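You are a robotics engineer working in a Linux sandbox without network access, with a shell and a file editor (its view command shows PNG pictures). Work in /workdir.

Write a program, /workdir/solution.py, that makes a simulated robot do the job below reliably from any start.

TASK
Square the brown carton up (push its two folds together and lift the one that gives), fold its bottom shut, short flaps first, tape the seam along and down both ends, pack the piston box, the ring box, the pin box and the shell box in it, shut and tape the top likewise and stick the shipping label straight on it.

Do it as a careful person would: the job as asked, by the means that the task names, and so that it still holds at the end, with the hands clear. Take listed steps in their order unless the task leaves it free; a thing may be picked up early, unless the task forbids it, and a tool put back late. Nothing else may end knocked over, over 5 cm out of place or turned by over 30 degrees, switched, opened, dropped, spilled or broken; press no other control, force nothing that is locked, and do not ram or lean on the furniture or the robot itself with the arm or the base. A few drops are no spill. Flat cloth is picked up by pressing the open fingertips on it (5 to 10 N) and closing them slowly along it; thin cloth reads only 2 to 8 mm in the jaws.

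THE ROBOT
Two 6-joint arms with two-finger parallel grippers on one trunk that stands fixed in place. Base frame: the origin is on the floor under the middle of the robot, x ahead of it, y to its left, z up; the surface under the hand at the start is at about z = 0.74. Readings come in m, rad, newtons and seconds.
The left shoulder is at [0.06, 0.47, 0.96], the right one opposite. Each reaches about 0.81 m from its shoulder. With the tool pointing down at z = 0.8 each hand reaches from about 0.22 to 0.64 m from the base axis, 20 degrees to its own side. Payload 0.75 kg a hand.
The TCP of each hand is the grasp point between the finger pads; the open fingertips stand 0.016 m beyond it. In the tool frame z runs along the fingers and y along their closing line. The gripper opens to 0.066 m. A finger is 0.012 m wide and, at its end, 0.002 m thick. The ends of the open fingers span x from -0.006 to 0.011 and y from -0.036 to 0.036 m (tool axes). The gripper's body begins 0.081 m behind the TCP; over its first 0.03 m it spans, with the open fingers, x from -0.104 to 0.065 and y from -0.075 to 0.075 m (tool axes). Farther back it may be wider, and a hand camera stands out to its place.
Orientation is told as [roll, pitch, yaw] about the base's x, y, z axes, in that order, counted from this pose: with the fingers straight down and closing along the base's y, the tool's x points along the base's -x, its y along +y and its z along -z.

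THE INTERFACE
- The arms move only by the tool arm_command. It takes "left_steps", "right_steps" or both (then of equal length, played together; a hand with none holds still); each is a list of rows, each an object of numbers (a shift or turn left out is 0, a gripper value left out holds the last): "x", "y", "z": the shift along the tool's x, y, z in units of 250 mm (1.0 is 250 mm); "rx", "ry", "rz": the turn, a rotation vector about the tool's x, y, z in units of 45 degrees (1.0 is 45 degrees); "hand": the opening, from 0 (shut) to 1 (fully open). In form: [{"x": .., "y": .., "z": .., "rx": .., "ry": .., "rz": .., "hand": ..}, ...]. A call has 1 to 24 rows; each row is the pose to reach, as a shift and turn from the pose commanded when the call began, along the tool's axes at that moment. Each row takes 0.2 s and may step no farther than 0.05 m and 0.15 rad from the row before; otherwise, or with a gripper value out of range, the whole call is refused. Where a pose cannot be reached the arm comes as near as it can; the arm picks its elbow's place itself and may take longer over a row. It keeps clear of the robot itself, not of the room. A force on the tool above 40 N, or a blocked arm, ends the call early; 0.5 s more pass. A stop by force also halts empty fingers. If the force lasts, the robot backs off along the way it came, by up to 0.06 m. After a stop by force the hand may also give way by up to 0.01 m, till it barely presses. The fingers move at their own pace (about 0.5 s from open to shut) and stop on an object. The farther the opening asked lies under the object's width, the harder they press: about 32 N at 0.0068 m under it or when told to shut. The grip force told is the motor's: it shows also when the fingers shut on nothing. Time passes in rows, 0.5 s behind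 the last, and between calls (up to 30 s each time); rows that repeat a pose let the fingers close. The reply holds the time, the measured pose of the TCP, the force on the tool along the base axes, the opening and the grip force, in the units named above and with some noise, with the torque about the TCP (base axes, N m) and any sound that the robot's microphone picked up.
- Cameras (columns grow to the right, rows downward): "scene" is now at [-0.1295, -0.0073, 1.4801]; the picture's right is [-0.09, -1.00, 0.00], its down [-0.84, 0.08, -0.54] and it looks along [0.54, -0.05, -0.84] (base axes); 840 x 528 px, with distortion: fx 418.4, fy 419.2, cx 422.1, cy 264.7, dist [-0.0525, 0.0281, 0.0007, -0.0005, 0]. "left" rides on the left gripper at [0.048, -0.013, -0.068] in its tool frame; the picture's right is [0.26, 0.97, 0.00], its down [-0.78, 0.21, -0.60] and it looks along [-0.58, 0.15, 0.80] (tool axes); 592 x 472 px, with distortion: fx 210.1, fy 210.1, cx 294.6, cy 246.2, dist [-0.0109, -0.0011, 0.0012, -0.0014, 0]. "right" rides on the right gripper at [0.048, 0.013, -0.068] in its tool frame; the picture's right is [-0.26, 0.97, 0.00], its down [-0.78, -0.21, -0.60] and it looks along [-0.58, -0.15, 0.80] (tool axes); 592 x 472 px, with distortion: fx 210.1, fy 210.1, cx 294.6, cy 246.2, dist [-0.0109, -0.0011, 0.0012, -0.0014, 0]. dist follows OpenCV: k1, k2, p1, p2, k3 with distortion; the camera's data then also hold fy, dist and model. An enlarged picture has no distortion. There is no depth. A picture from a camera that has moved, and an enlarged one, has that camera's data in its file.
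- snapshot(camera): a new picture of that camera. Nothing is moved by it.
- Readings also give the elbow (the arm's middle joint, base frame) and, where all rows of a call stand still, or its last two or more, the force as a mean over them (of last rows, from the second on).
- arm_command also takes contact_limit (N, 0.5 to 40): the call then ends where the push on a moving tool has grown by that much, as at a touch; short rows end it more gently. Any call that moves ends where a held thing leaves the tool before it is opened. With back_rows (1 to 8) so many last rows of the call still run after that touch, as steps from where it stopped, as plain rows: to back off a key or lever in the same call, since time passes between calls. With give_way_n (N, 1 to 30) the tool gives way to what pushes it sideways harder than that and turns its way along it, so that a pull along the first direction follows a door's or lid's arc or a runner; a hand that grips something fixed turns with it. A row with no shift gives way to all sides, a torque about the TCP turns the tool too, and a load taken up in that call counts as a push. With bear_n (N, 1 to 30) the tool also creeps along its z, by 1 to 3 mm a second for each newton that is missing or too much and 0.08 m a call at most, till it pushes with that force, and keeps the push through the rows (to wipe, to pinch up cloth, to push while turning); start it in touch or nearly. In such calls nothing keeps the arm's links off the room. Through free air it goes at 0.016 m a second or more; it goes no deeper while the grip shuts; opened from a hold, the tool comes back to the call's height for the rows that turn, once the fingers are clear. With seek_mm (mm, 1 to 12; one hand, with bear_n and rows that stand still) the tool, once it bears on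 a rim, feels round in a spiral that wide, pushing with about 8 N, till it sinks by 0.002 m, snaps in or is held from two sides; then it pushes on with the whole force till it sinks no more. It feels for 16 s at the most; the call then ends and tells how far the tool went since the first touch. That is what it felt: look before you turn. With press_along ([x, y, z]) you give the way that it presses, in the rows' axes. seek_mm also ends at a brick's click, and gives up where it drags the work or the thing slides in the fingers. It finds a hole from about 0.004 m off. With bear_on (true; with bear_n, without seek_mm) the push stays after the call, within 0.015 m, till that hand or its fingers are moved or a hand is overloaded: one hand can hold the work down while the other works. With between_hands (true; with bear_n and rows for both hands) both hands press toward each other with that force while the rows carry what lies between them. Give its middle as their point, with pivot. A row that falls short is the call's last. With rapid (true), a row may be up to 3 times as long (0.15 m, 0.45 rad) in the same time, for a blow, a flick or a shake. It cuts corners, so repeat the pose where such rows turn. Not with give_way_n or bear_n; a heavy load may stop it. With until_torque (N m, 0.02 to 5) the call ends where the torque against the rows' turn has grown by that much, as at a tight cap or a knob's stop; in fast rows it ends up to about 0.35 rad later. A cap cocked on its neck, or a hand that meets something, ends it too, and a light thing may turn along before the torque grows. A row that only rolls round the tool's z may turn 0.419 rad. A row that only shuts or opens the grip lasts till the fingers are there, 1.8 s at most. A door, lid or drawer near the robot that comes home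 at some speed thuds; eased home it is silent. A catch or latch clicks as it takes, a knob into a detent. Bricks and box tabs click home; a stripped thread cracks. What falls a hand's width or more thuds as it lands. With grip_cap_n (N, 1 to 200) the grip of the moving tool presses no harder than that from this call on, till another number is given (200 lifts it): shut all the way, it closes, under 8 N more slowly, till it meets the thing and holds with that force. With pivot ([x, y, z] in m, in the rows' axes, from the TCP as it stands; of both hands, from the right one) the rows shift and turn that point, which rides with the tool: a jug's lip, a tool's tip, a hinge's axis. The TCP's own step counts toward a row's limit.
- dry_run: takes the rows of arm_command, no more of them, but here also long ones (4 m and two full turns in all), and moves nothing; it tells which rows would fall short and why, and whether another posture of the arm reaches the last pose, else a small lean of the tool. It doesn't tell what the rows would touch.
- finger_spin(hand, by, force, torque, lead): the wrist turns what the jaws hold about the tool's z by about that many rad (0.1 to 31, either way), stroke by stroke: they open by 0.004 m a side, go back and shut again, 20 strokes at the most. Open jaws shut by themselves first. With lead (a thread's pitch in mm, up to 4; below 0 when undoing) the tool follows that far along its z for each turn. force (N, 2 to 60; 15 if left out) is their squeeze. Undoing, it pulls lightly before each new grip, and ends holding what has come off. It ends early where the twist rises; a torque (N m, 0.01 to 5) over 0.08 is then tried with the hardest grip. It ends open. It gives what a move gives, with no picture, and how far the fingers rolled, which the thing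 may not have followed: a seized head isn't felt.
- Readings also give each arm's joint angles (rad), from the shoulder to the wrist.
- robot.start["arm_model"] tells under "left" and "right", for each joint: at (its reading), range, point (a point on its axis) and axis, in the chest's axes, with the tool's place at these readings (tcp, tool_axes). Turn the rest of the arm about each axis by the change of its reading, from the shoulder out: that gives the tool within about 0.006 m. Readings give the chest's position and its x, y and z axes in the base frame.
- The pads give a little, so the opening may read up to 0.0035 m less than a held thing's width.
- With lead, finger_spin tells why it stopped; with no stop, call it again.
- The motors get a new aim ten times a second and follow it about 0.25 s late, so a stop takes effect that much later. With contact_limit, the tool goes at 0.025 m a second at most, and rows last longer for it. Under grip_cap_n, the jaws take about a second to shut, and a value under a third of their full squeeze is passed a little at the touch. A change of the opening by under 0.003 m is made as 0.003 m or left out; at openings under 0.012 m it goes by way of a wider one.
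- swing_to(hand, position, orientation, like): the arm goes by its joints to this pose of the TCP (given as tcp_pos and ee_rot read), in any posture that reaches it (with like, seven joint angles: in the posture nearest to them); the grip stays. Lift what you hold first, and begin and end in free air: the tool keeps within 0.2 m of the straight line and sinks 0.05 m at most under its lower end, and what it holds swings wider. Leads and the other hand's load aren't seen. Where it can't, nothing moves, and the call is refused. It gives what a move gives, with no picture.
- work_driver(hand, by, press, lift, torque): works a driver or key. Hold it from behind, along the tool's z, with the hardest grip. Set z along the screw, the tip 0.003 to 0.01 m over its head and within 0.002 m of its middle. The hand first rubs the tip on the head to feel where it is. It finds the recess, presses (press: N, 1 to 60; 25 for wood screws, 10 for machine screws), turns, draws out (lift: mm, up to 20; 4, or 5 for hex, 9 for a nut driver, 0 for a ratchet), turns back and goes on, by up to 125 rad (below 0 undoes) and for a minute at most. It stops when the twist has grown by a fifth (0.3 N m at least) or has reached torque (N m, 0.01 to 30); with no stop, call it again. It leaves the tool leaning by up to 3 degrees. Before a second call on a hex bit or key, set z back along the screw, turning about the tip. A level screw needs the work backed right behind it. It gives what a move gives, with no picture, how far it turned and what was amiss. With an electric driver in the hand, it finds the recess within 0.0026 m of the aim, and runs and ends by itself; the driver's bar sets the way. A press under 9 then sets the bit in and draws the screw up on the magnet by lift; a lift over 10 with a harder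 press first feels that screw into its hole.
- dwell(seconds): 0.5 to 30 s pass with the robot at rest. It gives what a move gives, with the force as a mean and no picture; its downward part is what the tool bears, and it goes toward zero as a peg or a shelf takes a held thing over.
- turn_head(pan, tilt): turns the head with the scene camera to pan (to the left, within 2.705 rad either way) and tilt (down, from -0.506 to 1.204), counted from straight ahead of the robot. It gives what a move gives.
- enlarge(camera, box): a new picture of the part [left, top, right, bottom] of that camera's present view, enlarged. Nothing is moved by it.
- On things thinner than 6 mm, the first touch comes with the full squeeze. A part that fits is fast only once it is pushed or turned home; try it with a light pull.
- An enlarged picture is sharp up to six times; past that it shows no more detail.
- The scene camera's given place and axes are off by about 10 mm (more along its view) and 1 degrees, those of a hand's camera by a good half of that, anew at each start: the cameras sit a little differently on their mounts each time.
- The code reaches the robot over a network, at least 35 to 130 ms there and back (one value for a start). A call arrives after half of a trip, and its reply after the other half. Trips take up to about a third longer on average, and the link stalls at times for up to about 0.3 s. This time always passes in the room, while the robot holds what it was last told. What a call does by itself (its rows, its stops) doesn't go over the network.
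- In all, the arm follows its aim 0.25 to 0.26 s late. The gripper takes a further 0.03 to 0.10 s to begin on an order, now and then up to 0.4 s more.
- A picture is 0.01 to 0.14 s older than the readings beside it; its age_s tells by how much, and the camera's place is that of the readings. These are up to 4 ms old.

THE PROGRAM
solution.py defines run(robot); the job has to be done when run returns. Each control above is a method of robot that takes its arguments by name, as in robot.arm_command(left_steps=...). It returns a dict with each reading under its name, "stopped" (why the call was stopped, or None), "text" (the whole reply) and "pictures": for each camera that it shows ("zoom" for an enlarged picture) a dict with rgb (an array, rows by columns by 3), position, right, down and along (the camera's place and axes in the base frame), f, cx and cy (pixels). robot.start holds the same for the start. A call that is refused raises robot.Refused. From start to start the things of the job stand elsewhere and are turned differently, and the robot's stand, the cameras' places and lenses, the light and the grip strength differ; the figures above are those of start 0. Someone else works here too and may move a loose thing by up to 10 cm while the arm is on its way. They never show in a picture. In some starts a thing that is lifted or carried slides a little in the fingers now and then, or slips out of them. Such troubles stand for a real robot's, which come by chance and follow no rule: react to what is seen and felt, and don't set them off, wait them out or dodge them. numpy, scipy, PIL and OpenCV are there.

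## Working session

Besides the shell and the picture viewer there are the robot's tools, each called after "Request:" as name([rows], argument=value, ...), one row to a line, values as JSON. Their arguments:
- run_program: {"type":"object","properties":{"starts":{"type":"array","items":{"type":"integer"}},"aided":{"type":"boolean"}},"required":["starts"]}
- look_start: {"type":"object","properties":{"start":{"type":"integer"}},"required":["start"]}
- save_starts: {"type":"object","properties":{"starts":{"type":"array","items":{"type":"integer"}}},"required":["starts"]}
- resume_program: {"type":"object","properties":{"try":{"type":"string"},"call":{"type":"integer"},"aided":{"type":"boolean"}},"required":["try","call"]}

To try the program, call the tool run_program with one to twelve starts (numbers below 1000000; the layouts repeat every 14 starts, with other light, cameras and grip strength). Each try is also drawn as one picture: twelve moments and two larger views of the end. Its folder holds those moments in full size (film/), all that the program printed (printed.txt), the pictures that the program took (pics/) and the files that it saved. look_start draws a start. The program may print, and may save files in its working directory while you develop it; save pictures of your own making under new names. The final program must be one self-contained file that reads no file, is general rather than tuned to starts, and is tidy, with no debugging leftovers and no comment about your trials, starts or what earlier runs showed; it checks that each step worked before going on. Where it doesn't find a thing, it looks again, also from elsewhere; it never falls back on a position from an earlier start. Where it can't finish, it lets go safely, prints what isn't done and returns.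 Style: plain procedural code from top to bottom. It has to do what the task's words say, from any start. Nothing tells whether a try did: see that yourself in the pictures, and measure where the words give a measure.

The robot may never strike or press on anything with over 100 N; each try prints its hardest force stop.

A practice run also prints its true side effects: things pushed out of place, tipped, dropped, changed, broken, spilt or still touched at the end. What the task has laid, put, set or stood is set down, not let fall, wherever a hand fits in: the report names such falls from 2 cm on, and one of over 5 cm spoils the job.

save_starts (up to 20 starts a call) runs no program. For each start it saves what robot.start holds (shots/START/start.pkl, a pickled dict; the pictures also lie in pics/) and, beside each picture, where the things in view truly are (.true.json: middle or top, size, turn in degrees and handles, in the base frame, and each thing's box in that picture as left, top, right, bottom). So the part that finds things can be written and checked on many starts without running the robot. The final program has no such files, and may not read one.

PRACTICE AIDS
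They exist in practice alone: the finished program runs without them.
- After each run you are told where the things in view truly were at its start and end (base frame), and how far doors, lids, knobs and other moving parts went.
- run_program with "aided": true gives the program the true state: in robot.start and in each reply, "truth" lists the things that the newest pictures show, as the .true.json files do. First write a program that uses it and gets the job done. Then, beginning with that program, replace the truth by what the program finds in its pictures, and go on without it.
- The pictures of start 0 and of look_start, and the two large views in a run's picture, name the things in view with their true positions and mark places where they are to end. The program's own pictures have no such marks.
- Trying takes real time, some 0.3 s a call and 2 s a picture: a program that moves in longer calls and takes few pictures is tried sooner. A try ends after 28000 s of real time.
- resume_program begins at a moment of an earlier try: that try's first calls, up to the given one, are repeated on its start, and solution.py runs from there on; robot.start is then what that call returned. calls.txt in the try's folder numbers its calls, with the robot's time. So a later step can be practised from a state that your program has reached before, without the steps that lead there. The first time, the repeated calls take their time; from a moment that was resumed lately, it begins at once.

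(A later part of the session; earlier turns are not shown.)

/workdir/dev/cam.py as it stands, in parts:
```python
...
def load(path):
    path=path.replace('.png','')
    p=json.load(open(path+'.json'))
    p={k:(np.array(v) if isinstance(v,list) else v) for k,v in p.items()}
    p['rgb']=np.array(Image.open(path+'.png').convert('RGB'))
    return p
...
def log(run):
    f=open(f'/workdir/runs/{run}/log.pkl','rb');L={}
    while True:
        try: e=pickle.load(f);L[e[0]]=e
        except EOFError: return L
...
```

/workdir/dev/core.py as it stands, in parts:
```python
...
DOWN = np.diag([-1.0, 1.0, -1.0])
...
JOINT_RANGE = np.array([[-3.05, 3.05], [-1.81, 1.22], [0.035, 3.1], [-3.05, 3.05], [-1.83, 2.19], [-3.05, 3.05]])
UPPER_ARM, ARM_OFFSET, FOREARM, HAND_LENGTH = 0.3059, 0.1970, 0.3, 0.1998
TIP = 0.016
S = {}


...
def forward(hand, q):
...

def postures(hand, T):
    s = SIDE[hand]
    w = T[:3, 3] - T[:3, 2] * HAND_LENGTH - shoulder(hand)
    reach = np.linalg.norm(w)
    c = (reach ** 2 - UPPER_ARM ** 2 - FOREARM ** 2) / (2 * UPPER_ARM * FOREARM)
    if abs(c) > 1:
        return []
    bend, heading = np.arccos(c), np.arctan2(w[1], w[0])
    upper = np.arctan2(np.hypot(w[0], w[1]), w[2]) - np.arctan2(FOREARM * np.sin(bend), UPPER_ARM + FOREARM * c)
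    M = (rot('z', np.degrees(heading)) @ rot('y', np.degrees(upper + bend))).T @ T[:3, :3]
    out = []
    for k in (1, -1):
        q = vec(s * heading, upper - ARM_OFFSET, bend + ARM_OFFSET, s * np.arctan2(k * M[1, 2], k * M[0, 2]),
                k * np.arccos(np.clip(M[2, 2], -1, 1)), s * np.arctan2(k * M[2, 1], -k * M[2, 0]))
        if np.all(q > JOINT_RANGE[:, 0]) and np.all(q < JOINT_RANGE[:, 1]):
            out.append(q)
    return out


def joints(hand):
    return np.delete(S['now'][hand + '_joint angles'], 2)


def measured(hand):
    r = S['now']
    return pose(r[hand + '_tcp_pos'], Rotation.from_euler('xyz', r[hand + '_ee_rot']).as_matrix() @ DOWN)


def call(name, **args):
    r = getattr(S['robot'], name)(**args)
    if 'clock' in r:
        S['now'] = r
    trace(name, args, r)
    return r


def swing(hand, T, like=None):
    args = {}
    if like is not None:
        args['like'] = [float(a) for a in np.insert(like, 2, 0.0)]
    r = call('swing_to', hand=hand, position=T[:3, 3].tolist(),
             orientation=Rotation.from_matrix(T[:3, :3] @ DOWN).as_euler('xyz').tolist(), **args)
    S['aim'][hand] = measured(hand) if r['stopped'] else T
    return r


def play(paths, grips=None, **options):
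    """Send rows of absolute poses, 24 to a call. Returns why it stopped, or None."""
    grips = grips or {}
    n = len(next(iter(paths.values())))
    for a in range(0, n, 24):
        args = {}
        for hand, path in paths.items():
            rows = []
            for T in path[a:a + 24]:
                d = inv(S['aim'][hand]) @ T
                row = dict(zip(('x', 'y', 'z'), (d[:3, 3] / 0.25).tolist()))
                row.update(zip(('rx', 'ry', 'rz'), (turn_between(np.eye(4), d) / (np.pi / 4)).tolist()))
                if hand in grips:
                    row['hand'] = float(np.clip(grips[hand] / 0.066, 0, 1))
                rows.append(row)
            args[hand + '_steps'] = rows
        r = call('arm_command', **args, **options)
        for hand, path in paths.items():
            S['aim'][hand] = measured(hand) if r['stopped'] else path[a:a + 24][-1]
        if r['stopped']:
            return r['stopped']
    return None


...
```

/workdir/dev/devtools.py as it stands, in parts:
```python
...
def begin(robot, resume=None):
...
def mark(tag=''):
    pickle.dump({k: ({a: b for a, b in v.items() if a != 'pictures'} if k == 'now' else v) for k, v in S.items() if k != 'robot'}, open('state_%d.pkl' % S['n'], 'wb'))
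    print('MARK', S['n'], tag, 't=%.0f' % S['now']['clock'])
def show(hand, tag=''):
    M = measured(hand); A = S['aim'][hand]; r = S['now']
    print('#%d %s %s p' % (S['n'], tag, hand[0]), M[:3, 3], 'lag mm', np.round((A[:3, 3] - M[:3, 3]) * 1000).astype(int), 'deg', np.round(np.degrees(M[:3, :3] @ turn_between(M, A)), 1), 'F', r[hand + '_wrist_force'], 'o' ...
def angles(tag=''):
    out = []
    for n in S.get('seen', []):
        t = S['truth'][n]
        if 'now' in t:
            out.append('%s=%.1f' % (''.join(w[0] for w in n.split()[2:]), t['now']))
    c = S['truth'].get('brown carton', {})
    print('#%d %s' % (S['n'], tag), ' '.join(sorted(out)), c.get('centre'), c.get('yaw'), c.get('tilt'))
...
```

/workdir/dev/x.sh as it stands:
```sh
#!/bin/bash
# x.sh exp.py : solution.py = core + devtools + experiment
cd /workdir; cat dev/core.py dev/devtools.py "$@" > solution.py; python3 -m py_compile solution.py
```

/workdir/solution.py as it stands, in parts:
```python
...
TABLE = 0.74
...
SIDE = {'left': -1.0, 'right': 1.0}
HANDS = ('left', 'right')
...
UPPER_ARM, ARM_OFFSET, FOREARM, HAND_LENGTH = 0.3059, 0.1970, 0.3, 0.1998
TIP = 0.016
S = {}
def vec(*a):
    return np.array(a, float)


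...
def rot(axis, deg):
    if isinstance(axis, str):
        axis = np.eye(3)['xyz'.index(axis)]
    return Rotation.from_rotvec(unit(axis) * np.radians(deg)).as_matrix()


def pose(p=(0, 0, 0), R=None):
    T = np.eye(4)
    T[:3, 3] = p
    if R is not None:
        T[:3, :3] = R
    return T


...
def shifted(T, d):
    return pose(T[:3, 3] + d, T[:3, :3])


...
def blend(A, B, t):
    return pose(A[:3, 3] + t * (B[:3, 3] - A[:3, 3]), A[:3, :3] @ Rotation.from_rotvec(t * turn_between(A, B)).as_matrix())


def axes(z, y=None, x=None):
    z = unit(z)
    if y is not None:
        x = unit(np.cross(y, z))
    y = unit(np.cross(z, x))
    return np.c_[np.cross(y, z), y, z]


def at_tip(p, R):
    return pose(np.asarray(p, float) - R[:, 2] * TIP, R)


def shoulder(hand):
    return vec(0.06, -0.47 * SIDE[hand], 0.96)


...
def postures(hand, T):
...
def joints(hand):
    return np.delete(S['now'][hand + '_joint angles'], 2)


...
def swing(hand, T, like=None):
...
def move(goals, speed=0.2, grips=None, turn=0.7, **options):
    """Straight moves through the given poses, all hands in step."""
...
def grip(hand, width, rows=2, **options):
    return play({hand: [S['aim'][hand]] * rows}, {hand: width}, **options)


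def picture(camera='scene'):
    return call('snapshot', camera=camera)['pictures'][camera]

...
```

```bash
cd /workdir; python3 - <<'E'
import sys; sys.path.insert(0,'dev')
from cam import *
L=log('013_start6')
for t in L[58][3]['truth']: print(t)
E
cat > dev/plan.py <<'E'
import json,numpy as np,cv2
ims=[]
for s in range(14):
    im=np.full((330,620,3),255,np.uint8)
    def px(x,y): return (int(310-y*440),int(330-(x-0.08)*440))
    def rect(c,sz,yaw,col):
        a=np.radians(yaw);R=np.array([[np.cos(a),-np.sin(a)],[np.sin(a),np.cos(a)]])
        P=[px(*(np.array(c[:2])+R@np.array([i*sz[0]/2,j*sz[1]/2]))) for i,j in((1,1),(1,-1),(-1,-1),(-1,1))]
        cv2.polylines(im,[np.array(P)],True,col,2)
    for v in np.arange(0.1,0.81,0.1): cv2.line(im,px(v,-.7),px(v,.7),(225,225,225))
    for v in np.arange(-0.7,0.71,0.1): cv2.line(im,px(0,v),px(.9,v),(225,225,225) if abs(v)>.01 else (150,150,150))
    T={}
    for c in ('left','right','scene'):
        for t in json.load(open(f'/workdir/shots/{s}/pics/000_{c}.true.json')): T[t['name']]=t
    for n,t in T.items():
        if n=='brown carton':
            a=np.radians(t['yaw']);c=np.array(t['centre'][:2])+0.075*np.array([np.cos(a),np.sin(a)])
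            rect(c,(0.36,0.254),t['yaw'],(30,90,160))
        elif n.endswith('box') : rect(t['centre'],t['size'],t['yaw'],{'pis':(255,0,0),'rin':(0,0,255),'pin':(0,150,0),'she':(0,200,220)}[n[:3]])
        elif 'label' in n or 'gun' in n: rect(t['centre'],t['size'],t['yaw'],(0,0,0))
    cv2.putText(im,str(s),(5,25),0,0.8,(0,0,0),2); cv2.rectangle(im,(0,0),(619,329),(0,0,0))
    ims.append(im)
ims.append(ims[0]*0)
cv2.imwrite('/workdir/m1.png',np.vstack([np.hstack(ims[i:i+3]) for i in range(0,15,3)]))
E
python3 dev/plan.py
```

```text
{'name': 'brown carton', 'centre': [0.305, 0.002, 0.866], 'size': [0.21, 0.101, 0.004], 'yaw': -92.0, 'tilt': 90, 'foot_top_z': [0.816, 0.917]}
{'name': 'piston box', 'centre': [0.56, 0.275, 0.766], 'size': [0.054, 0.054, 0.052], 'yaw': -33.0, 'tilt': 0, 'foot_top_z': [0.74, 0.792]}
{'name': 'brown carton inside', 'top': [0.381, -0.001, 0.911], 'size': [0.198, 0.138], 'yaw': -92.0}
{'name': 'ring box', 'centre': [0.335, 0.339, 0.75], 'size': [0.056, 0.056, 0.02], 'yaw': -177.0, 'tilt': 0, 'foot_top_z': [0.74, 0.76]}
{'name': 'pin box', 'centre': [0.611, 0.187, 0.752], 'size': [0.056, 0.028, 0.024], 'yaw': -18.0, 'tilt': 0, 'foot_top_z': [0.74, 0.764]}
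{'name': 'shell box', 'centre': [0.448, 0.37, 0.754], 'size': [0.05, 0.04, 0.028], 'yaw': -120.0, 'tilt': 0, 'foot_top_z': [0.74, 0.768]}
{'name': 'shipping label', 'centre': [0.615, -0.31, 0.815], 'size': [0.076, 0.114, 0.0], 'yaw': -90.0, 'tilt': 0, 'foot_top_z': [0.814, 0.816]}
{'name': 'brown carton right bottom flap', 'centre': [0.379, -0.071, 0.923], 'handles': [[0.356, -0.041, 0.931]], 'moves': 'turns', 'axis': [-1.0, 0.04, 0.0], 'pivot': [0.378, -0.107, 0.913], 'now': 74.9, 'shut_open': [90.0, 0.0]}
{'name': 'brown carton left bottom flap', 'centre': [0.384, 0.069, 0.923], 'handles': [[0.407, 0.04, 0.931]], 'moves': 'turns', 'axis': [1.0, -0.04, 0.0], 'pivot': [0.385, 0.106, 0.913], 'now': 74.6, 'shut_open': [90.0, 0.0]}
{'name': 'brown carton back bottom flap', 'centre': [0.458, -0.003, 0.955], 'handles': [[0.457, -0.037, 0.985]], 'moves': 'turns', 'axis': [-0.03, -1.0, 0.0], 'pivot': [0.458, -0.003, 0.917], 'now': 0.0, 'shut_open': [90.0, 0.0]}
{'name': 'brown carton front bottom flap', 'centre': [0.304, 0.002, 0.955], 'handles': [[0.304, 0.036, 0.985]], 'moves': 'turns', 'axis': [0.03, 1.0, 0.0], 'pivot': [0.305, 0.002, 0.917], 'now': -1.5, 'shut_open': [90.0, 0.0]}
{'name': 'brown carton right wall', 'centre': [0.378, -0.107, 0.866], 'moves': 'turns', 'axis': [0.0, 0.0, 1.0], 'pivot': [0.303, -0.103, 0.866], 'now': 89.8, 'shut_open': [90.0, 0.0]}
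{'name': 'brown carton left wall', 'centre': [0.385, 0.106, 0.866], 'moves': 'turns', 'axis': [0.0, 0.0, 1.0], 'pivot': [0.46, 0.102, 0.866], 'now': 89.8, 'shut_open': [90.0, 0.0]}
{'name': 'brown carton back wall', 'centre': [0.458, -0.003, 0.866], 'moves': 'turns', 'axis': [0.0, 0.0, 1.0], 'pivot': [0.453, -0.108, 0.866], 'now': 90.2, 'shut_open': [90.0, 0.0]}
{'name': 'brown carton right top flap', 'centre': [0.378, -0.107, 0.782], 'handles': [[0.378, -0.107, 0.752]], 'moves': 'turns', 'axis': [1.0, -0.04, 0.0], 'pivot': [0.378, -0.107, 0.82], 'now': -0.0, 'shut_open': [90.0, 0.0]}
{'name': 'brown carton left top flap', 'centre': [0.385, 0.106, 0.782], 'handles': [[0.385, 0.106, 0.752]], 'moves': 'turns', 'axis': [-1.0, 0.04, 0.0], 'pivot': [0.385, 0.106, 0.82], 'now': -0.0, 'shut_open': [90.0, 0.0]}Traceback (most recent call last):
  File "/workdir/dev/plan.py", line 14, in <module>
    for t in json.load(open(f'/workdir/shots/{s}/pics/000_{c}.true.json')): T[t['name']]=t
                                                                              ~^^^^^^^^
TypeError: string indices must be integers, not 'str'
```

View /workdir/m1.png

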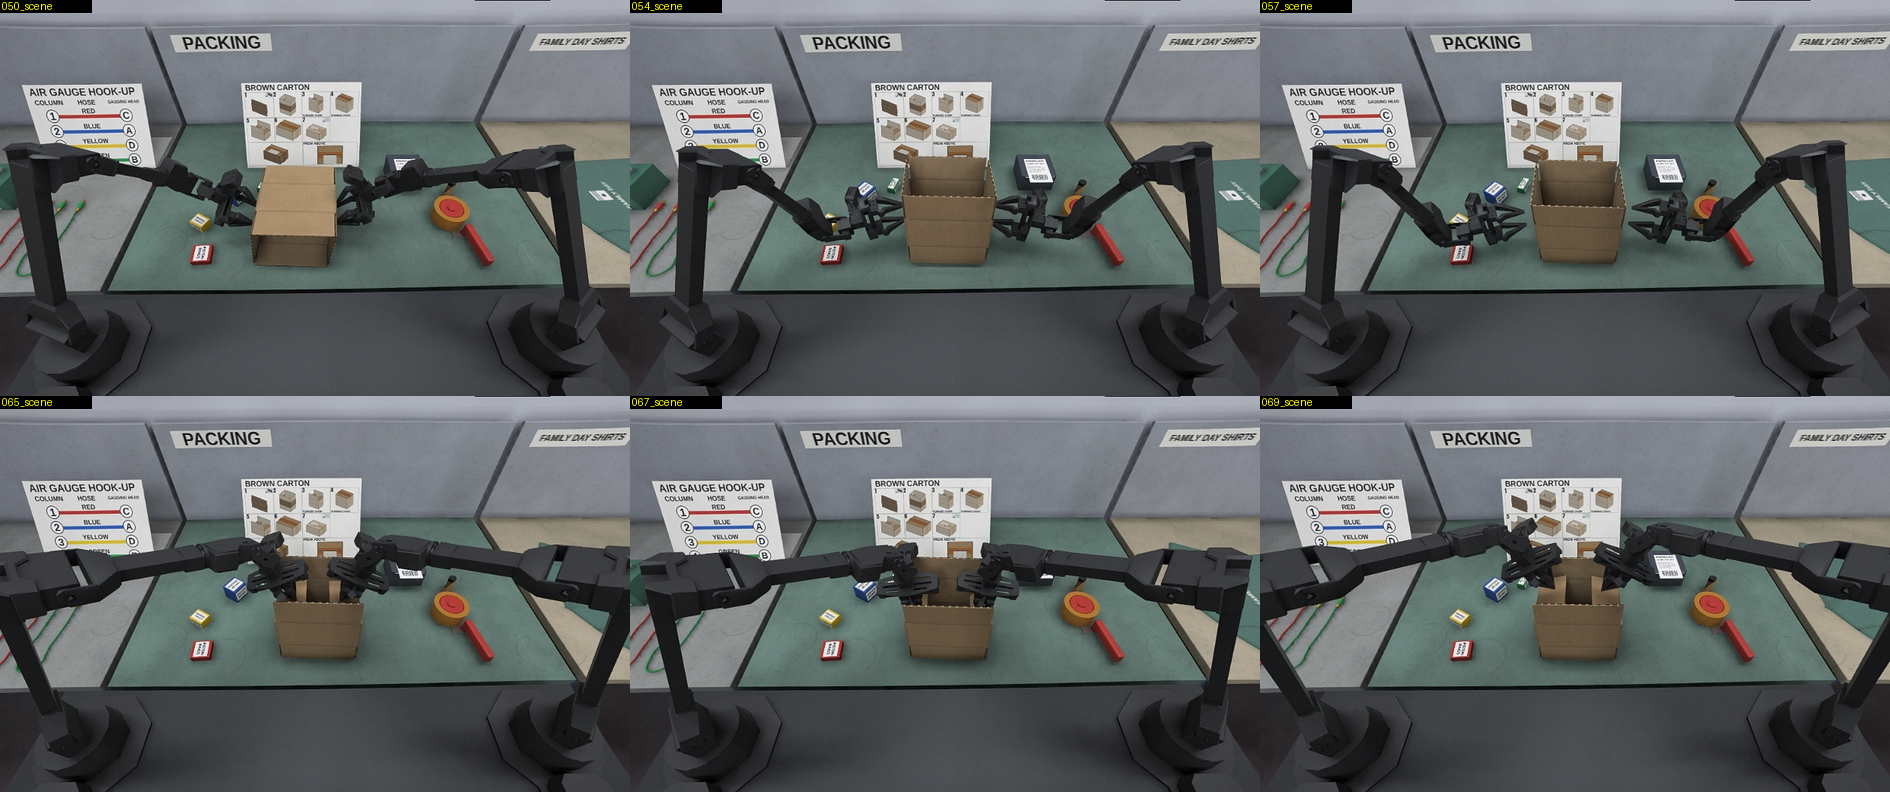

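```bash
cd /workdir; head -c 400 shots/0/pics/000_scene.true.json; echo; sed -i "s/for t in json.load(open(f'\/workdir\/shots\/{s}\/pics\/000_{c}.true.json')): /J=json.load(open(f'\/workdir\/shots\/{s}\/pics\/000_{c}.true.json'))\n        for t in [v for v in J.values() if isinstance(v,list) and v and isinstance(v[0],dict)][0] if any(isinstance(v,list) and v and isinstance(v[0],dict) for v in J.values()) else []: /" dev/plan.py; python3 dev/plan.py
```

```text
{"time_s": 0.0, "things": [{"name": "piston box", "centre": [0.46, 0.203, 0.766], "size": [0.054, 0.054, 0.052], "yaw": -112.0, "tilt": 0, "foot_top_z": [0.74, 0.792], "box": [285, 199, 324, 238]}, {"name": "brown carton inside", "top": [0.4, -0.007, 0.818], "size": [0.198, 0.138], "yaw": -109.0}, {"name": "ring box", "centre": [0.56, 0.199, 0.75], "size": [0.056, 0.056, 0.02], "yaw": 121.0, "tilt
```

View /workdir/m1.png

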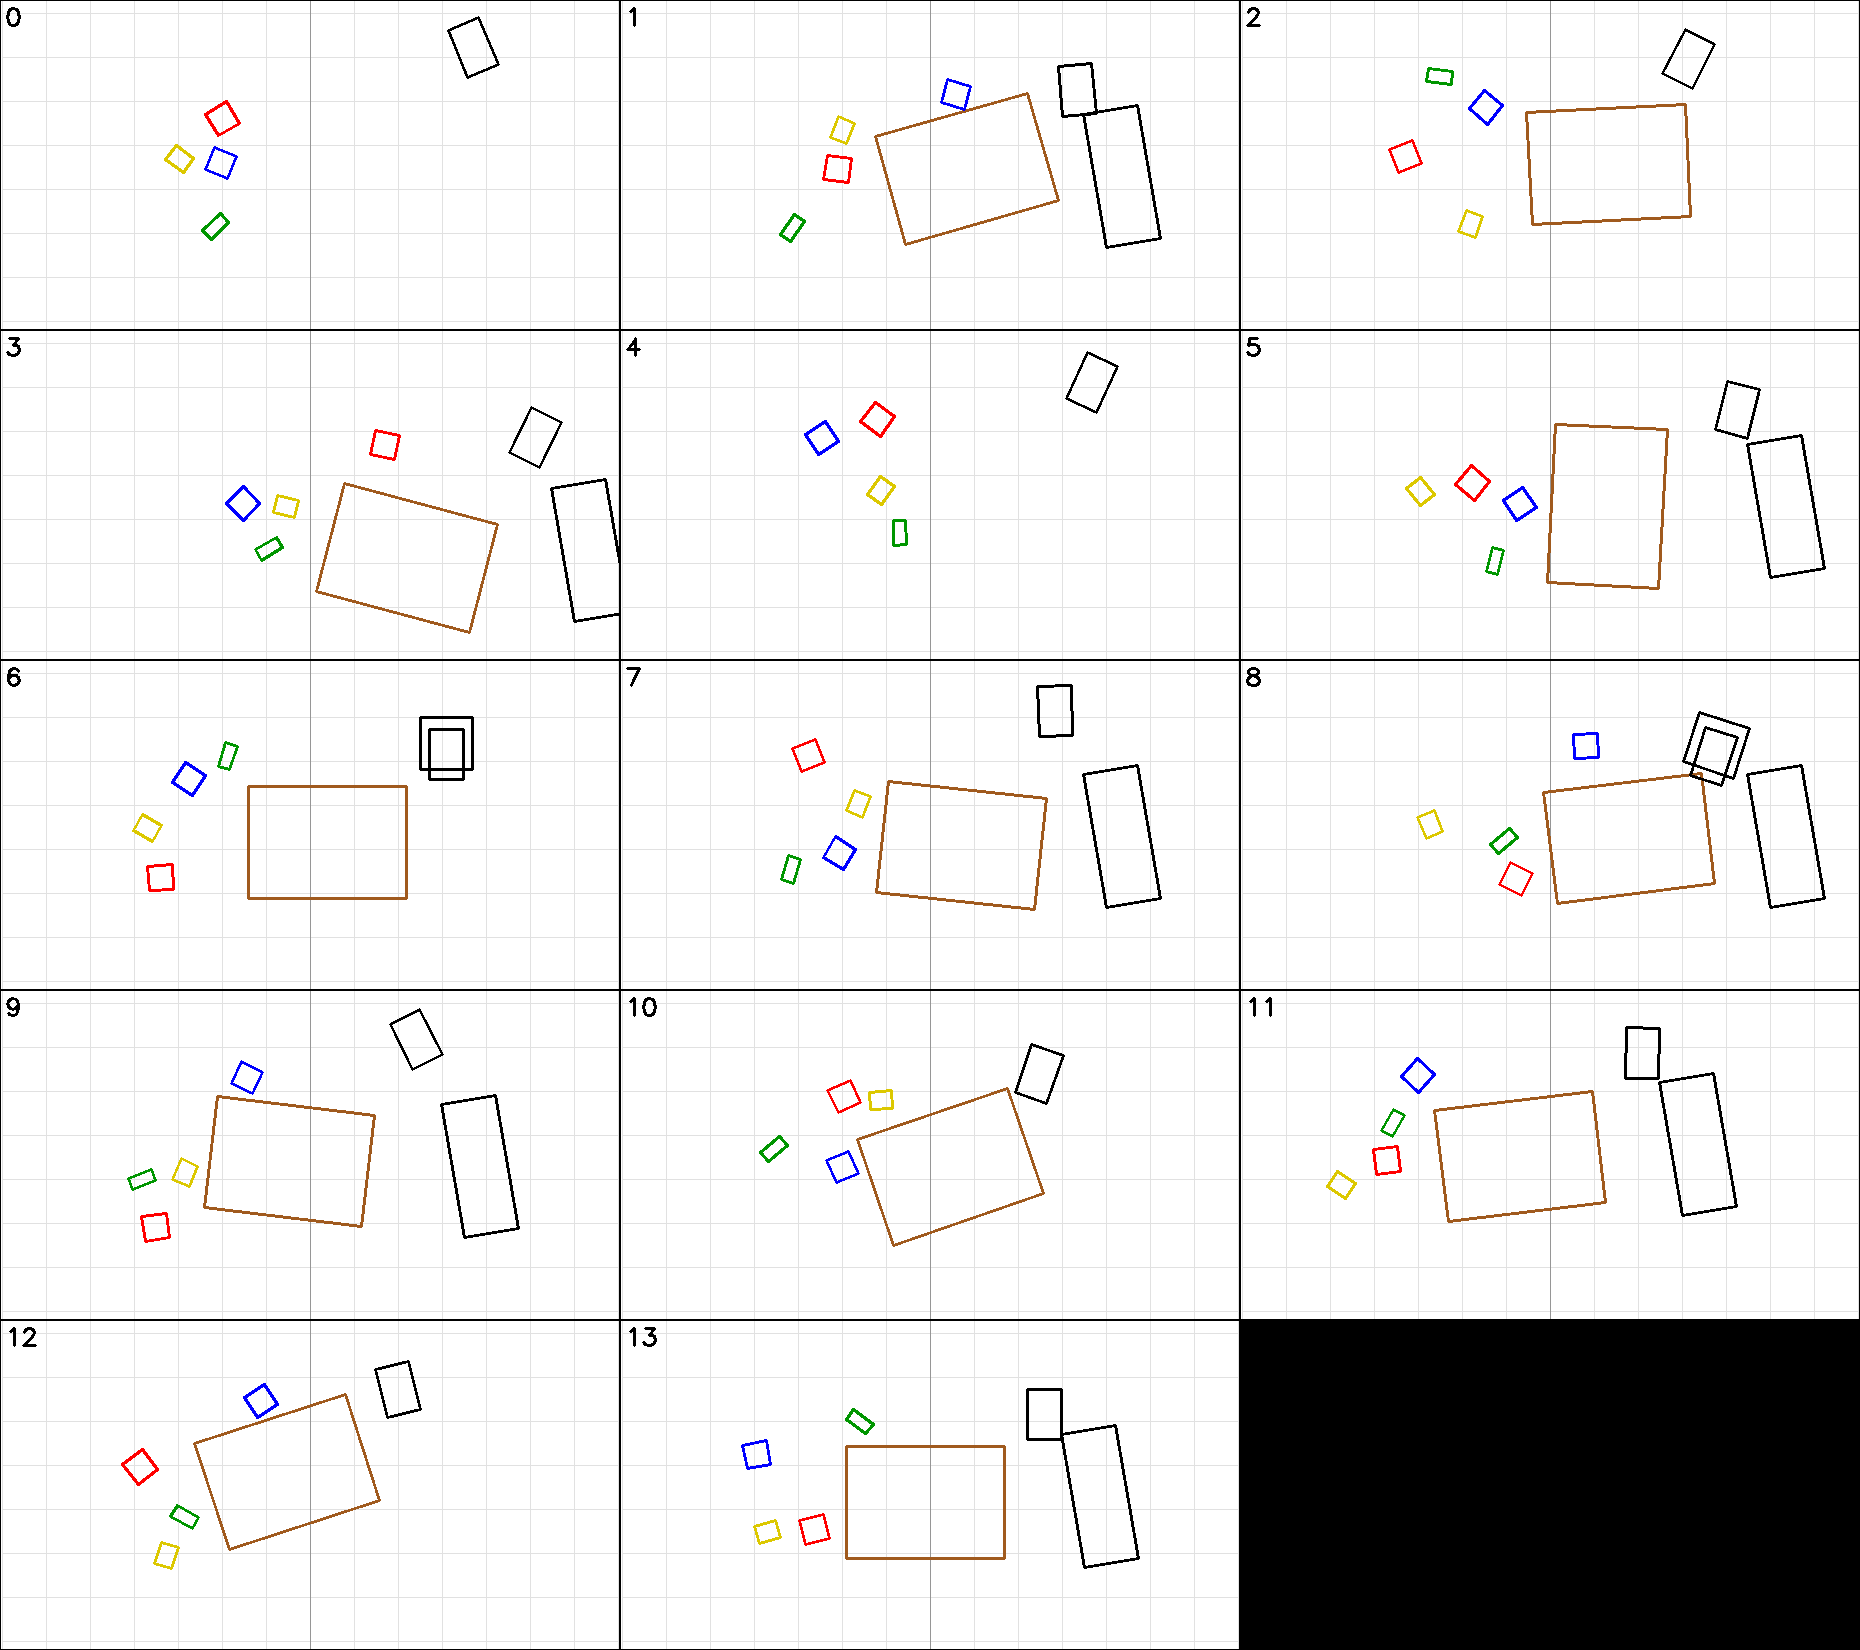

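```bash
cd /workdir; cat >> dev/devtools.py <<'E'
def true_frame():
    picture(); t = S['truth']['brown carton inside']
    return pose((t['top'][0], t['top'][1], TABLE), rot('z', t['yaw']))
def reach_ok(goals, tag=''):
    for h, g in goals.items():
        for T in (g if isinstance(g, list) else [g]):
            q = postures(h, T)
            print(tag, h, 'reach %.3f' % np.linalg.norm(T[:3, 3] - T[:3, 2] * HAND_LENGTH - shoulder(h)), [np.degrees(a).round().astype(int).tolist() for a in q])
def near(hand, T, ref=None):
    ref = joints(hand) if ref is None else ref
    return min(postures(hand, T), key=lambda q: np.abs(q - ref).sum())
E
cat > dev/e1.py <<'E'

def on_face(B, c, n, u, tilt):
    R = rot(u, tilt) @ axes(n, y=u)
    corner = vec(0.009 if R[:, 0] @ n > 0 else -0.006, 0, TIP)
    reach = (R @ corner) @ n
    return B @ pose(np.array(c) - R[:, 2] * TIP - np.array(n) * (reach - TIP * (R[:, 2] @ n)), R)
def ends(C, gap, z, tilt):
    return {h: on_face(C, (SIDE[h] * (0.1085 + gap), 0, z), vec(-SIDE[h], 0, 0), vec(0, -SIDE[h], 0), tilt) for h in HANDS}
def long_flap(C, hand, H, a, r, elev, x=0.0, roll=0):
    s = -SIDE[hand]; a = np.radians(a); t = 0.008
    p = vec(x, s * (0.075 - r * np.sin(a) + t * np.cos(a)), H + r * np.cos(a) + t * np.sin(a))
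    z = vec(0, -s * np.cos(np.radians(elev)), -np.sin(np.radians(elev)))
    return C @ at_tip(p, axes(z, x=(0, 0, -1)) @ rot('z', roll))
def run(robot):
    begin(robot, ('013_start6', 58))
    C = true_frame()
    move({h: shifted(S['aim'][h], (0, -SIDE[h] * 0.12, 0.03)) for h in HANDS})
    g = ends(C, 0.03, 0.125, 40)
    for h in HANDS: swing(h, g[h]); grip(h, 0.06)
    move(ends(C, -0.006, 0.125, 40), 0.04)
    G = pose((0.35, -0.02, TABLE), rot('z', -40))
    way = [ends(blend(C, G, t), -0.006, 0.125, 40) for t in np.linspace(0, 1, 7)[1:]]
    move({h: [w[h] for w in way] for h in HANDS}, 0.06); show('left'); show('right')
    move(ends(G, 0.03, 0.125, 40), 0.05)
    move(ends(G, 0.04, 0.30, 40))
    C = true_frame(); angles(); mark()
    H = 0.177
    for h in HANDS:
        grip(h, 0); T = long_flap(C, h, H, -25, 0.065, 40); swing(h, shifted(T, (0, 0, 0.06)))
    move({h: long_flap(C, h, H, -25, 0.065, 40) for h in HANDS})
    for way in ([0, 15, 30], [45, 60], [75, 90]):
        move({h: [long_flap(C, h, H, a, 0.055, 40) for a in way] for h in HANDS}, 0.05); show('left'); show('right'); picture(); angles()
    mark()
E
cat > dev/chk.py <<'E'
import sys; exec(open('/workdir/solution.py').read())
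E
dev/x.sh dev/e1.py; python3 - <<'E'
exec(open('/workdir/solution.py').read())
G = pose((0.35, -0.02, TABLE), rot('z', -40))
reach_ok(ends(G,0.03,0.125,40),'ends');reach_ok(ends(G,0.04,0.30,40),'up')
for roll in (0,180):
  for a in (-25,90):
    for el in (40,25):
      reach_ok({h:long_flap(G,h,0.177,a,0.065,el,0,roll) for h in HANDS},'long %d %d %d'%(roll,a,el))
E
```

```text
ends left reach 0.300 [[79, 11, 132, -100, 30, 129], [79, 11, 132, 80, -30, -51]]
ends right reach 0.585 [[26, 59, 42, 45, 101, -114], [26, 59, 42, -135, -101, 66]]
up left reach 0.363 [[81, -11, 118, -48, 42, 69], [81, -11, 118, 132, -42, -111]]
up right reach 0.627 []
long 0 -25 40 left reach 0.565 [[31, 42, 54, 49, 93, -100], [31, 42, 54, -131, -93, 80]]
long 0 -25 40 right reach 0.305 [[65, -10, 131, -49, 15, 58], [65, -10, 131, 131, -15, -122]]
long 0 -25 25 left reach 0.559 [[28, 46, 57, 63, 96, -106], [28, 46, 57, -117, -96, 74]]
long 0 -25 25 right reach 0.257 [[67, -9, 141, -136, 22, 146], [67, -9, 141, 44, -22, -34]]
long 0 90 40 left reach 0.547 [[41, 43, 62, 51, 79, -101], [41, 43, 62, -129, -79, 79]]
long 0 90 40 right reach 0.377 [[61, 12, 114, -63, 9, 70], [61, 12, 114, 117, -9, -110]]
long 0 90 25 left reach 0.540 [[38, 46, 65, 66, 83, -110], [38, 46, 65, -114, -83, 70]]
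long 0 90 25 right reach 0.337 [[62, 14, 124, -154, 24, 161], [62, 14, 124, 26, -24, -19]]
long 180 -25 40 left reach 0.565 [[31, 42, 54, 49, 93, 80], [31, 42, 54, -131, -93, -100]]
long 180 -25 40 right reach 0.305 [[65, -10, 131, -49, 15, -122], [65, -10, 131, 131, -15, 58]]
long 180 -25 25 left reach 0.559 [[28, 46, 57, 63, 96, 74], [28, 46, 57, -117, -96, -106]]
long 180 -25 25 right reach 0.257 [[67, -9, 141, -136, 22, -34], [67, -9, 141, 44, -22, 146]]
long 180 90 40 left reach 0.547 [[41, 43, 62, 51, 79, 79], [41, 43, 62, -129, -79, -101]]
long 180 90 40 right reach 0.377 [[61, 12, 114, -63, 9, -110], [61, 12, 114, 117, -9, 70]]
long 180 90 25 left reach 0.540 [[38, 46, 65, 66, 83, 70], [38, 46, 65, -114, -83, -110]]
long 180 90 25 right reach 0.337 [[62, 14, 124, -154, 24, -19], [62, 14, 124, 26, -24, 161]]
```

```bash
cd /workdir; python3 - <<'E'
s=open('dev/e1.py').read()
s=s.replace("move(ends(G, 0.04, 0.30, 40))","move(ends(G, 0.03, 0.22, 65))")
s=s.replace("T = long_flap(C, h, H, -25, 0.065, 40); swing(h, shifted(T, (0, 0, 0.06)))","T = shifted(long_flap(C, h, H, -25, 0.065, EL[h], 0, RO[h]), (0, 0, 0.06)); swing(h, T)")
s=s.replace("long_flap(C, h, H, -25, 0.065, 40) for","long_flap(C, h, H, -25, 0.065, EL[h], 0, RO[h]) for")
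s=s.replace("long_flap(C, h, H, a, 0.055, 40) for","long_flap(C, h, H, a, 0.055, EL[h], 0, RO[h]) for")
s=s.replace("    H = 0.177\n","    H = 0.177; EL = {'left': 35, 'right': 55}; RO = {'left': 180, 'right': 0}\n")
open('dev/e1.py','w').write(s)
E
dev/x.sh dev/e1.py
```

```text
(no output)
```

Request:
resume_program(try="013_start6", call=58, aided=true)

```text
start 6: the program crashed; ended at 85 s after 13 calls; force stops 0; side effects: none; picture: runs/014_start6/film.png
truly, at the start (base frame, m): brown carton middle [0.415, 0.035, 0.742], turned -90.0 degrees; piston box middle [0.56, 0.275, 0.766], turned -33.0 degrees; brown carton inside top [0.37, 0.035, 0.818], turned -90.0 degrees; ring box middle [0.335, 0.339, 0.75], turned -177.0 degrees; pin box middle [0.611, 0.187, 0.752], turned -18.0 degrees; shell box middle [0.448, 0.37, 0.754], turned -120.0 degrees; shipping label middle [0.615, -0.31, 0.815], turned -90.0 degrees; brown carton back bottom flap middle [0.326, -0.115, 0.751], turned to 0.0 degrees (shut 90.0, open 0.0); brown carton back wall middle [0.415, -0.115, 0.751], turned to 178.0 degrees (shut 90.0, open 0.0); brown carton front bottom flap middle [0.326, 0.035, 0.742], turned to 0.0 degrees (shut 90.0, open 0.0); brown carton left bottom flap middle [0.33, 0.065, 0.748], turned to 0.0 degrees (shut 90.0, open 0.0); brown carton left wall middle [0.415, 0.065, 0.748], turned to 2.0 degrees (shut 90.0, open 0.0); brown carton back top flap middle [0.504, -0.115, 0.751], turned to 0.0 degrees (shut 90.0, open 0.0); brown carton front top flap middle [0.504, 0.035, 0.742], turned to 0.0 degrees (shut 90.0, open 0.0); brown carton left top flap middle [0.5, 0.065, 0.748], turned to 0.0 degrees (shut 90.0, open 0.0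); label feeder middle [0.641, -0.31, 0.777], turned -90.0 degrees
truly, at the end (base frame, m): brown carton middle [0.298, -0.049, 0.866], turned -60.0 degrees; piston box middle [0.56, 0.275, 0.766], turned -33.0 degrees; brown carton inside top [0.365, -0.011, 0.911], turned -60.0 degrees; ring box middle [0.335, 0.339, 0.75], turned -177.0 degrees; pin box middle [0.611, 0.187, 0.752], turned -18.0 degrees; shell box middle [0.448, 0.37, 0.754], turned -120.0 degrees; shipping label middle [0.615, -0.31, 0.815], turned -90.0 degrees; brown carton right wall middle [0.418, -0.104, 0.866], turned to 89.9 degrees (shut 90.0, open 0.0); brown carton left wall middle [0.312, 0.082, 0.866], turned to 89.9 degrees (shut 90.0, open 0.0); brown carton right bottom flap middle [0.4, -0.072, 0.923], turned to 74.8 degrees (shut 90.0, open 0.0); brown carton right top flap middle [0.418, -0.104, 0.782], turned to -0.0 degrees (shut 90.0, open 0.0); brown carton left bottom flap middle [0.331, 0.05, 0.923], turned to 74.4 degrees (shut 90.0, open 0.0); brown carton left top flap middle [0.312, 0.082, 0.782], turned to -0.0 degrees (shut 90.0, open 0.0); brown carton back wall middle [0.432, 0.027, 0.866], turned to 90.1 degrees (shut 90.0, open 0.0); brown carton front bottom flap middle [0.297, -0.049, 0.955], turned to -1.4 degrees (shut 90.0, open 0.0); brown carton back bottom flap middle [0.432, 0.027, 0.955], turned to 0.0 degrees (shut 90.0, open 0.0)
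truly, parts that move: brown carton back bottom flap turns from 90 (shut) to 0 (open) degrees: 0 at the start, 0 to 0 on the way, 0 at the end; brown carton back wall turns from 90 (shut) to 0 (open) degrees: 178 at the start, 45 to 178 on the way, 90.1 at the end; brown carton front bottom flap turns from 90 (shut) to 0 (open) degrees: 0 at the start, -5.5 to 0.3 on the way, -1.4 at the end; brown carton left bottom flap turns from 90 (shut) to 0 (open) degrees: 0 at the start, 0 to 144.1 on the way, 74.4 at the end; brown carton left wall turns from 90 (shut) to 0 (open) degrees: 2 at the start, 2 to 135 on the way, 89.9 at the end; brown carton back top flap turns from 90 (shut) to 0 (open) degrees: 0 at the start, 0 to 1.3 on the way, 0.3 at the end; brown carton front top flap turns from 90 (shut) to 0 (open) degrees: 0 at the start, 0 to 1.2 on the way, 1.2 at the end; brown carton left top flap turns from 90 (shut) to 0 (open) degrees: 0 at the start, 0 to 0 on the way, -0 at the end
  #66 left hand out of reach, approached as far as the arm can: row 8 (row 8: joint 4, 6 at its end (1 is at the shoulder); short by 0.004 m and 0.035 rad)
#66  l p [0.3   0.088 0.863] lag mm [-41 -32  12] deg [ 0.4 -3.1 16.7] F [2.1, -1.1, -2.0] o 0.0601 0.8
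#66  r p [ 0.423 -0.119  0.869] lag mm [18 23  6] deg [ 0.9 -0.4 18.5] F [-4.9, -4.5, 1.2] o 0.0601 0.0
  #68 left hand out of reach, approached as far as the arm can: row 1 (row 1: the arm can't take that pose from this posture; short by 0.006 m and 0.035 rad)
#69  bbf=0.0 bw=90.1 fbf=-1.4 lbf=74.4 ltf=-0.0 lw=89.9 rbf=74.8 rtf=-0.0 rw=89.9 [0.298, -0.049, 0.866] -60.0 90
MARK 69  t=84
Traceback (most recent call last):
  File "solution.py", line 272, in run
    grip(h, 0); T = shifted(long_flap(C, h, H, -25, 0.065, EL[h], 0, RO[h]), (0, 0, 0.06)); swing(h, T)
                                                                                            ~~~~~^^^^^^
  File "solution.py", line 123, in swing
    r = call('swing_to', hand=hand, position=T[:3, 3].tolist(),
  File "solution.py", line 112, in call
    r = getattr(S['robot'], name)(**args)
Refused: it found no way there; nothing moved
```

```bash
cd /workdir; python3 - <<'E'
s=open('dev/core.py').read()
a=s.index('def postures'); b=s.index('def joints')
s=s[:a]+'''def solve(hand, T, wrist):
    """Joint angles for a tool pose, with the wrist bent one way (1) or the other (-1); None if out of reach."""
    s = SIDE[hand]
    w = T[:3, 3] - T[:3, 2] * HAND_LENGTH - shoulder(hand)
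    c = (w @ w - UPPER_ARM ** 2 - FOREARM ** 2) / (2 * UPPER_ARM * FOREARM)
    if abs(c) > 1:
        return None
    bend, heading = np.arccos(c), np.arctan2(w[1], w[0])
    upper = np.arctan2(np.hypot(w[0], w[1]), w[2]) - np.arctan2(FOREARM * np.sin(bend), UPPER_ARM + FOREARM * c)
    M = (rot('z', np.degrees(heading)) @ rot('y', np.degrees(upper + bend))).T @ T[:3, :3]
    return vec(s * heading, upper - ARM_OFFSET, bend + ARM_OFFSET, s * np.arctan2(wrist * M[1, 2], wrist * M[0, 2]),
               wrist * np.arccos(np.clip(M[2, 2], -1, 1)), s * np.arctan2(wrist * M[2, 1], -wrist * M[2, 0]))


def best_posture(hand, path):
    """The posture at the path's first pose from which all of it can be followed, and its room to the joint limits."""
    poses = [path[0]] + [blend(A, B, t) for A, B in zip(path, path[1:]) for t in (0.25, 0.5, 0.75, 1)]
    best = (None, -9.0)
    for wrist in (1, -1):
        qs = [solve(hand, T, wrist) for T in poses]
        if any(q is None for q in qs):
            break
        qs = np.unwrap(qs, axis=0)
        room = min((qs - JOINT_RANGE[:, 0]).min(), (JOINT_RANGE[:, 1] - qs).min())
        if room > 0.15 and wrist * joints(hand)[4] > 0:
            return qs[0], room
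        if room > best[1]:
            best = (qs[0], room)
    return best


'''+s[b:]
a=s.index('def swing'); b=s.index('def play')
s=s[:a]+'''def swing(hand, q):
    """Go to a posture along a straight line in joint space."""
    start = joints(hand)
    n = int(np.ceil(np.abs(q - start).max() / 1.2))
    for i in range(1, n + 1):
        via = start + (q - start) * i / n
        T = forward(hand, via)
        r = call('swing_to', hand=hand, position=T[:3, 3].tolist(), like=np.insert(via, 2, 0.0).tolist(),
                 orientation=Rotation.from_matrix(T[:3, :3] @ DOWN).as_euler('xyz').tolist())
        S['aim'][hand] = measured(hand) if r['stopped'] else T


def park(hand):
    swing(hand, np.r_[PARKED, joints(hand)[3:]])


def goto(hand, path):
    """Bring the hand by way of its parking place to the first pose of a path."""
    q, room = best_posture(hand, path)
    if q is None or room < 0:
        raise RuntimeError('out of reach %s %.2f' % (hand, room))
    if np.abs(q - joints(hand))[3:].max() > 0.8:
        park(hand)
        swing(hand, np.r_[PARKED, q[3:]])
    swing(hand, q)


'''+s[b:]
s=s.replace("TIP = 0.016\n","TIP = 0.016\nPARKED = np.array([0.35, -0.35, 1.6])\n")
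open('dev/core.py','w').write(s)
s=open('dev/devtools.py').read()
a=s.index('def reach_ok')
s=s[:a]+'''def reach_ok(goals, tag=''):
    for h, g in goals.items():
        for T in (g if isinstance(g, list) else [g]):
            q = solve(h, T, 1)
            print(tag, h, 'reach %.3f' % np.linalg.norm(T[:3, 3] - T[:3, 2] * HAND_LENGTH - shoulder(h)), None if q is None else np.degrees(q).round().astype(int).tolist())
'''
open('dev/devtools.py','w').write(s)
s=open('dev/e1.py').read()
a=s.index('def run')
s=s[:a]+'''def run(robot):
    begin(robot, ('013_start6', 58))
    C = true_frame()
    move({h: shifted(S['aim'][h], (0, -SIDE[h] * 0.1, 0.06)) for h in HANDS})
    G = pose((0.35, -0.02, TABLE), rot('z', -40))
    way = [ends(C, 0.03, 0.22, 65), ends(C, 0.03, 0.125, 40), ends(C, -0.006, 0.125, 40)] + [ends(blend(C, G, t), -0.006, 0.125, 40) for t in np.linspace(0, 1, 7)[1:]] + [ends(G, 0.03, 0.125, 40), ends(G, 0.03, 0.24, 70)]
    P = {h: [w[h] for w in way] for h in HANDS}
    for h in HANDS: grip(h, 0.06); goto(h, P[h])
    move({h: P[h][1] for h in HANDS})
    move({h: P[h][2:-2] for h in HANDS}, 0.05); show('left'); show('right')
    move({h: P[h][-2:] for h in HANDS}, 0.1)
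    for h in HANDS: park(h)
    C = true_frame(); angles(); mark()
    H = 0.177; EL = {'left': 35, 'right': 55}; RO = {'left': 180, 'right': 0}
    for h in HANDS:
        P[h] = [long_flap(C, h, H, a, 0.06, EL[h], 0, RO[h]) for a in (-30, 0, 15, 30, 45, 60, 75, 90)]
        grip(h, 0); goto(h, [shifted(P[h][0], (0, 0, 0.08))] + P[h])
    move({h: P[h][0] for h in HANDS})
    for a, b in ((1, 4), (4, 6), (6, 8)):
        move({h: P[h][a:b] for h in HANDS}, 0.05); show('left'); show('right'); picture(); angles()
    mark()
'''
open('dev/e1.py','w').write(s)
E
dev/x.sh dev/e1.py; python3 - <<'E'
exec(open('/workdir/solution.py').read())
print(forward('left',np.r_[PARKED,0,0,0]), forward('left',np.r_[PARKED,0,1.8,0]))
E
```

```text
[[ 0.296  0.343  0.891  0.462]
 [-0.108  0.939 -0.325  0.323]
 [-0.949  0.     0.315  1.42 ]
 [ 0.     0.     0.     1.   ]] [[-0.935  0.343  0.086  0.301]
 [ 0.341  0.939 -0.031  0.382]
 [-0.091  0.    -0.996  1.158]
 [ 0.     0.     0.     1.   ]]
```

Request:
resume_program(try="013_start6", call=58, aided=true)

```text
start 6: the program crashed; ended at 100 s after 21 calls; force stops 0; side effects: none; picture: runs/015_start6/film.png
truly, at the start (base frame, m): brown carton middle [0.415, 0.035, 0.742], turned -90.0 degrees; piston box middle [0.56, 0.275, 0.766], turned -33.0 degrees; brown carton inside top [0.37, 0.035, 0.818], turned -90.0 degrees; ring box middle [0.335, 0.339, 0.75], turned -177.0 degrees; pin box middle [0.611, 0.187, 0.752], turned -18.0 degrees; shell box middle [0.448, 0.37, 0.754], turned -120.0 degrees; shipping label middle [0.615, -0.31, 0.815], turned -90.0 degrees; brown carton back bottom flap middle [0.326, -0.115, 0.751], turned to 0.0 degrees (shut 90.0, open 0.0); brown carton back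 wall middle [0.415, -0.115, 0.751], turned to 178.0 degrees (shut 90.0, open 0.0); brown carton front bottom flap middle [0.326, 0.035, 0.742], turned to 0.0 degrees (shut 90.0, open 0.0); brown carton left bottom flap middle [0.33, 0.065, 0.748], turned to 0.0 degrees (shut 90.0, open 0.0); brown carton left wall middle [0.415, 0.065, 0.748], turned to 2.0 degrees (shut 90.0, open 0.0); brown carton back top flap middle [0.504, -0.115, 0.751], turned to 0.0 degrees (shut 90.0, open 0.0); brown carton front top flap middle [0.504, 0.035, 0.742], turned to 0.0 degrees (shut 90.0, open 0.0); brown carton left top flap middle [0.5, 0.065, 0.748], turned to 0.0 degrees (shut 90.0, open 0.0); label feeder middle [0.641, -0.31, 0.777], turned -90.0 degrees
truly, at the end (base frame, m): brown carton middle [0.301, -0.069, 0.866], turned -45.0 degrees; piston box middle [0.56, 0.275, 0.766], turned -33.0 degrees; brown carton inside top [0.355, -0.015, 0.911], turned -45.0 degrees; ring box middle [0.335, 0.339, 0.75], turned -177.0 degrees; pin box middle [0.611, 0.187, 0.752], turned -18.0 degrees; shell box middle [0.448, 0.37, 0.754], turned -120.0 degrees; shipping label middle [0.615, -0.31, 0.815], turned -90.0 degrees; brown carton front bottom flap middle [0.3, -0.07, 0.955], turned to -1.4 degrees (shut 90.0, open 0.0); brown carton right bottom flap middle [0.404, -0.064, 0.923], turned to 74.8 degrees (shut 90.0, open 0.0); brown carton right wall middle [0.431, -0.09, 0.866], turned to 89.9 degrees (shut 90.0, open 0.0); brown carton back bottom flap middle [0.409, 0.04, 0.955], turned to 0.0 degrees (shut 90.0, open 0.0); brown carton left bottom flap middle [0.305, 0.034, 0.924], turned to 74.4 degrees (shut 90.0, open 0.0); red tape gun middle [0.429, -0.436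, 0.769], turned 10.0 degrees
truly, parts that move: brown carton back bottom flap turns from 90 (shut) to 0 (open) degrees: 0 at the start, 0 to 0 on the way, 0 at the end; brown carton back wall turns from 90 (shut) to 0 (open) degrees: 178 at the start, 90.1 to 178 on the way, 90.1 at the end; brown carton front bottom flap turns from 90 (shut) to 0 (open) degrees: 0 at the start, -1.5 to 0 on the way, -1.4 at the end; brown carton left bottom flap turns from 90 (shut) to 0 (open) degrees: 0 at the start, 0 to 74.6 on the way, 74.4 at the end; brown carton left wall turns from 90 (shut) to 0 (open) degrees: 2 at the start, 2 to 89.9 on the way, 89.9 at the end; brown carton back top flap turns from 90 (shut) to 0 (open) degrees: 0 at the start, 0 to 0.4 on the way, 0.4 at the end; brown carton front top flap turns from 90 (shut) to 0 (open) degrees: 0 at the start, 0 to 1.8 on the way, 0.9 at the end; brown carton left top flap turns from 90 (shut) to 0 (open) degrees: 0 at the start, 0 to 0 on the way, -0 at the end
#73  l p [0.257 0.061 0.87 ] lag mm [ 2 -5  5] deg [-1.  -0.7  0.3] F [-0.2, 4.7, 0.9] o 0.0597 0.0
#73  r p [ 0.441 -0.1    0.868] lag mm [0 4 7] deg [ 0.7 -0.7  0.7] F [-7.7, -5.3, 2.3] o 0.0601 0.0
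#78  bbf=0.0 fbf=-1.4 lbf=74.4 rbf=74.8 rw=89.9 [0.301, -0.069, 0.866] -45.0 90
MARK 78  t=99
Traceback (most recent call last):
  File "solution.py", line 300, in run
    grip(h, 0); goto(h, [shifted(P[h][0], (0, 0, 0.08))] + P[h])
                ~~~~^^^^^^^^^^^^^^^^^^^^^^^^^^^^^^^^^^^^^^^^^^^^
  File "solution.py", line 152, in goto
    raise RuntimeError('out of reach %s %.2f' % (hand, room))
RuntimeError: out of reach left -9.00
```

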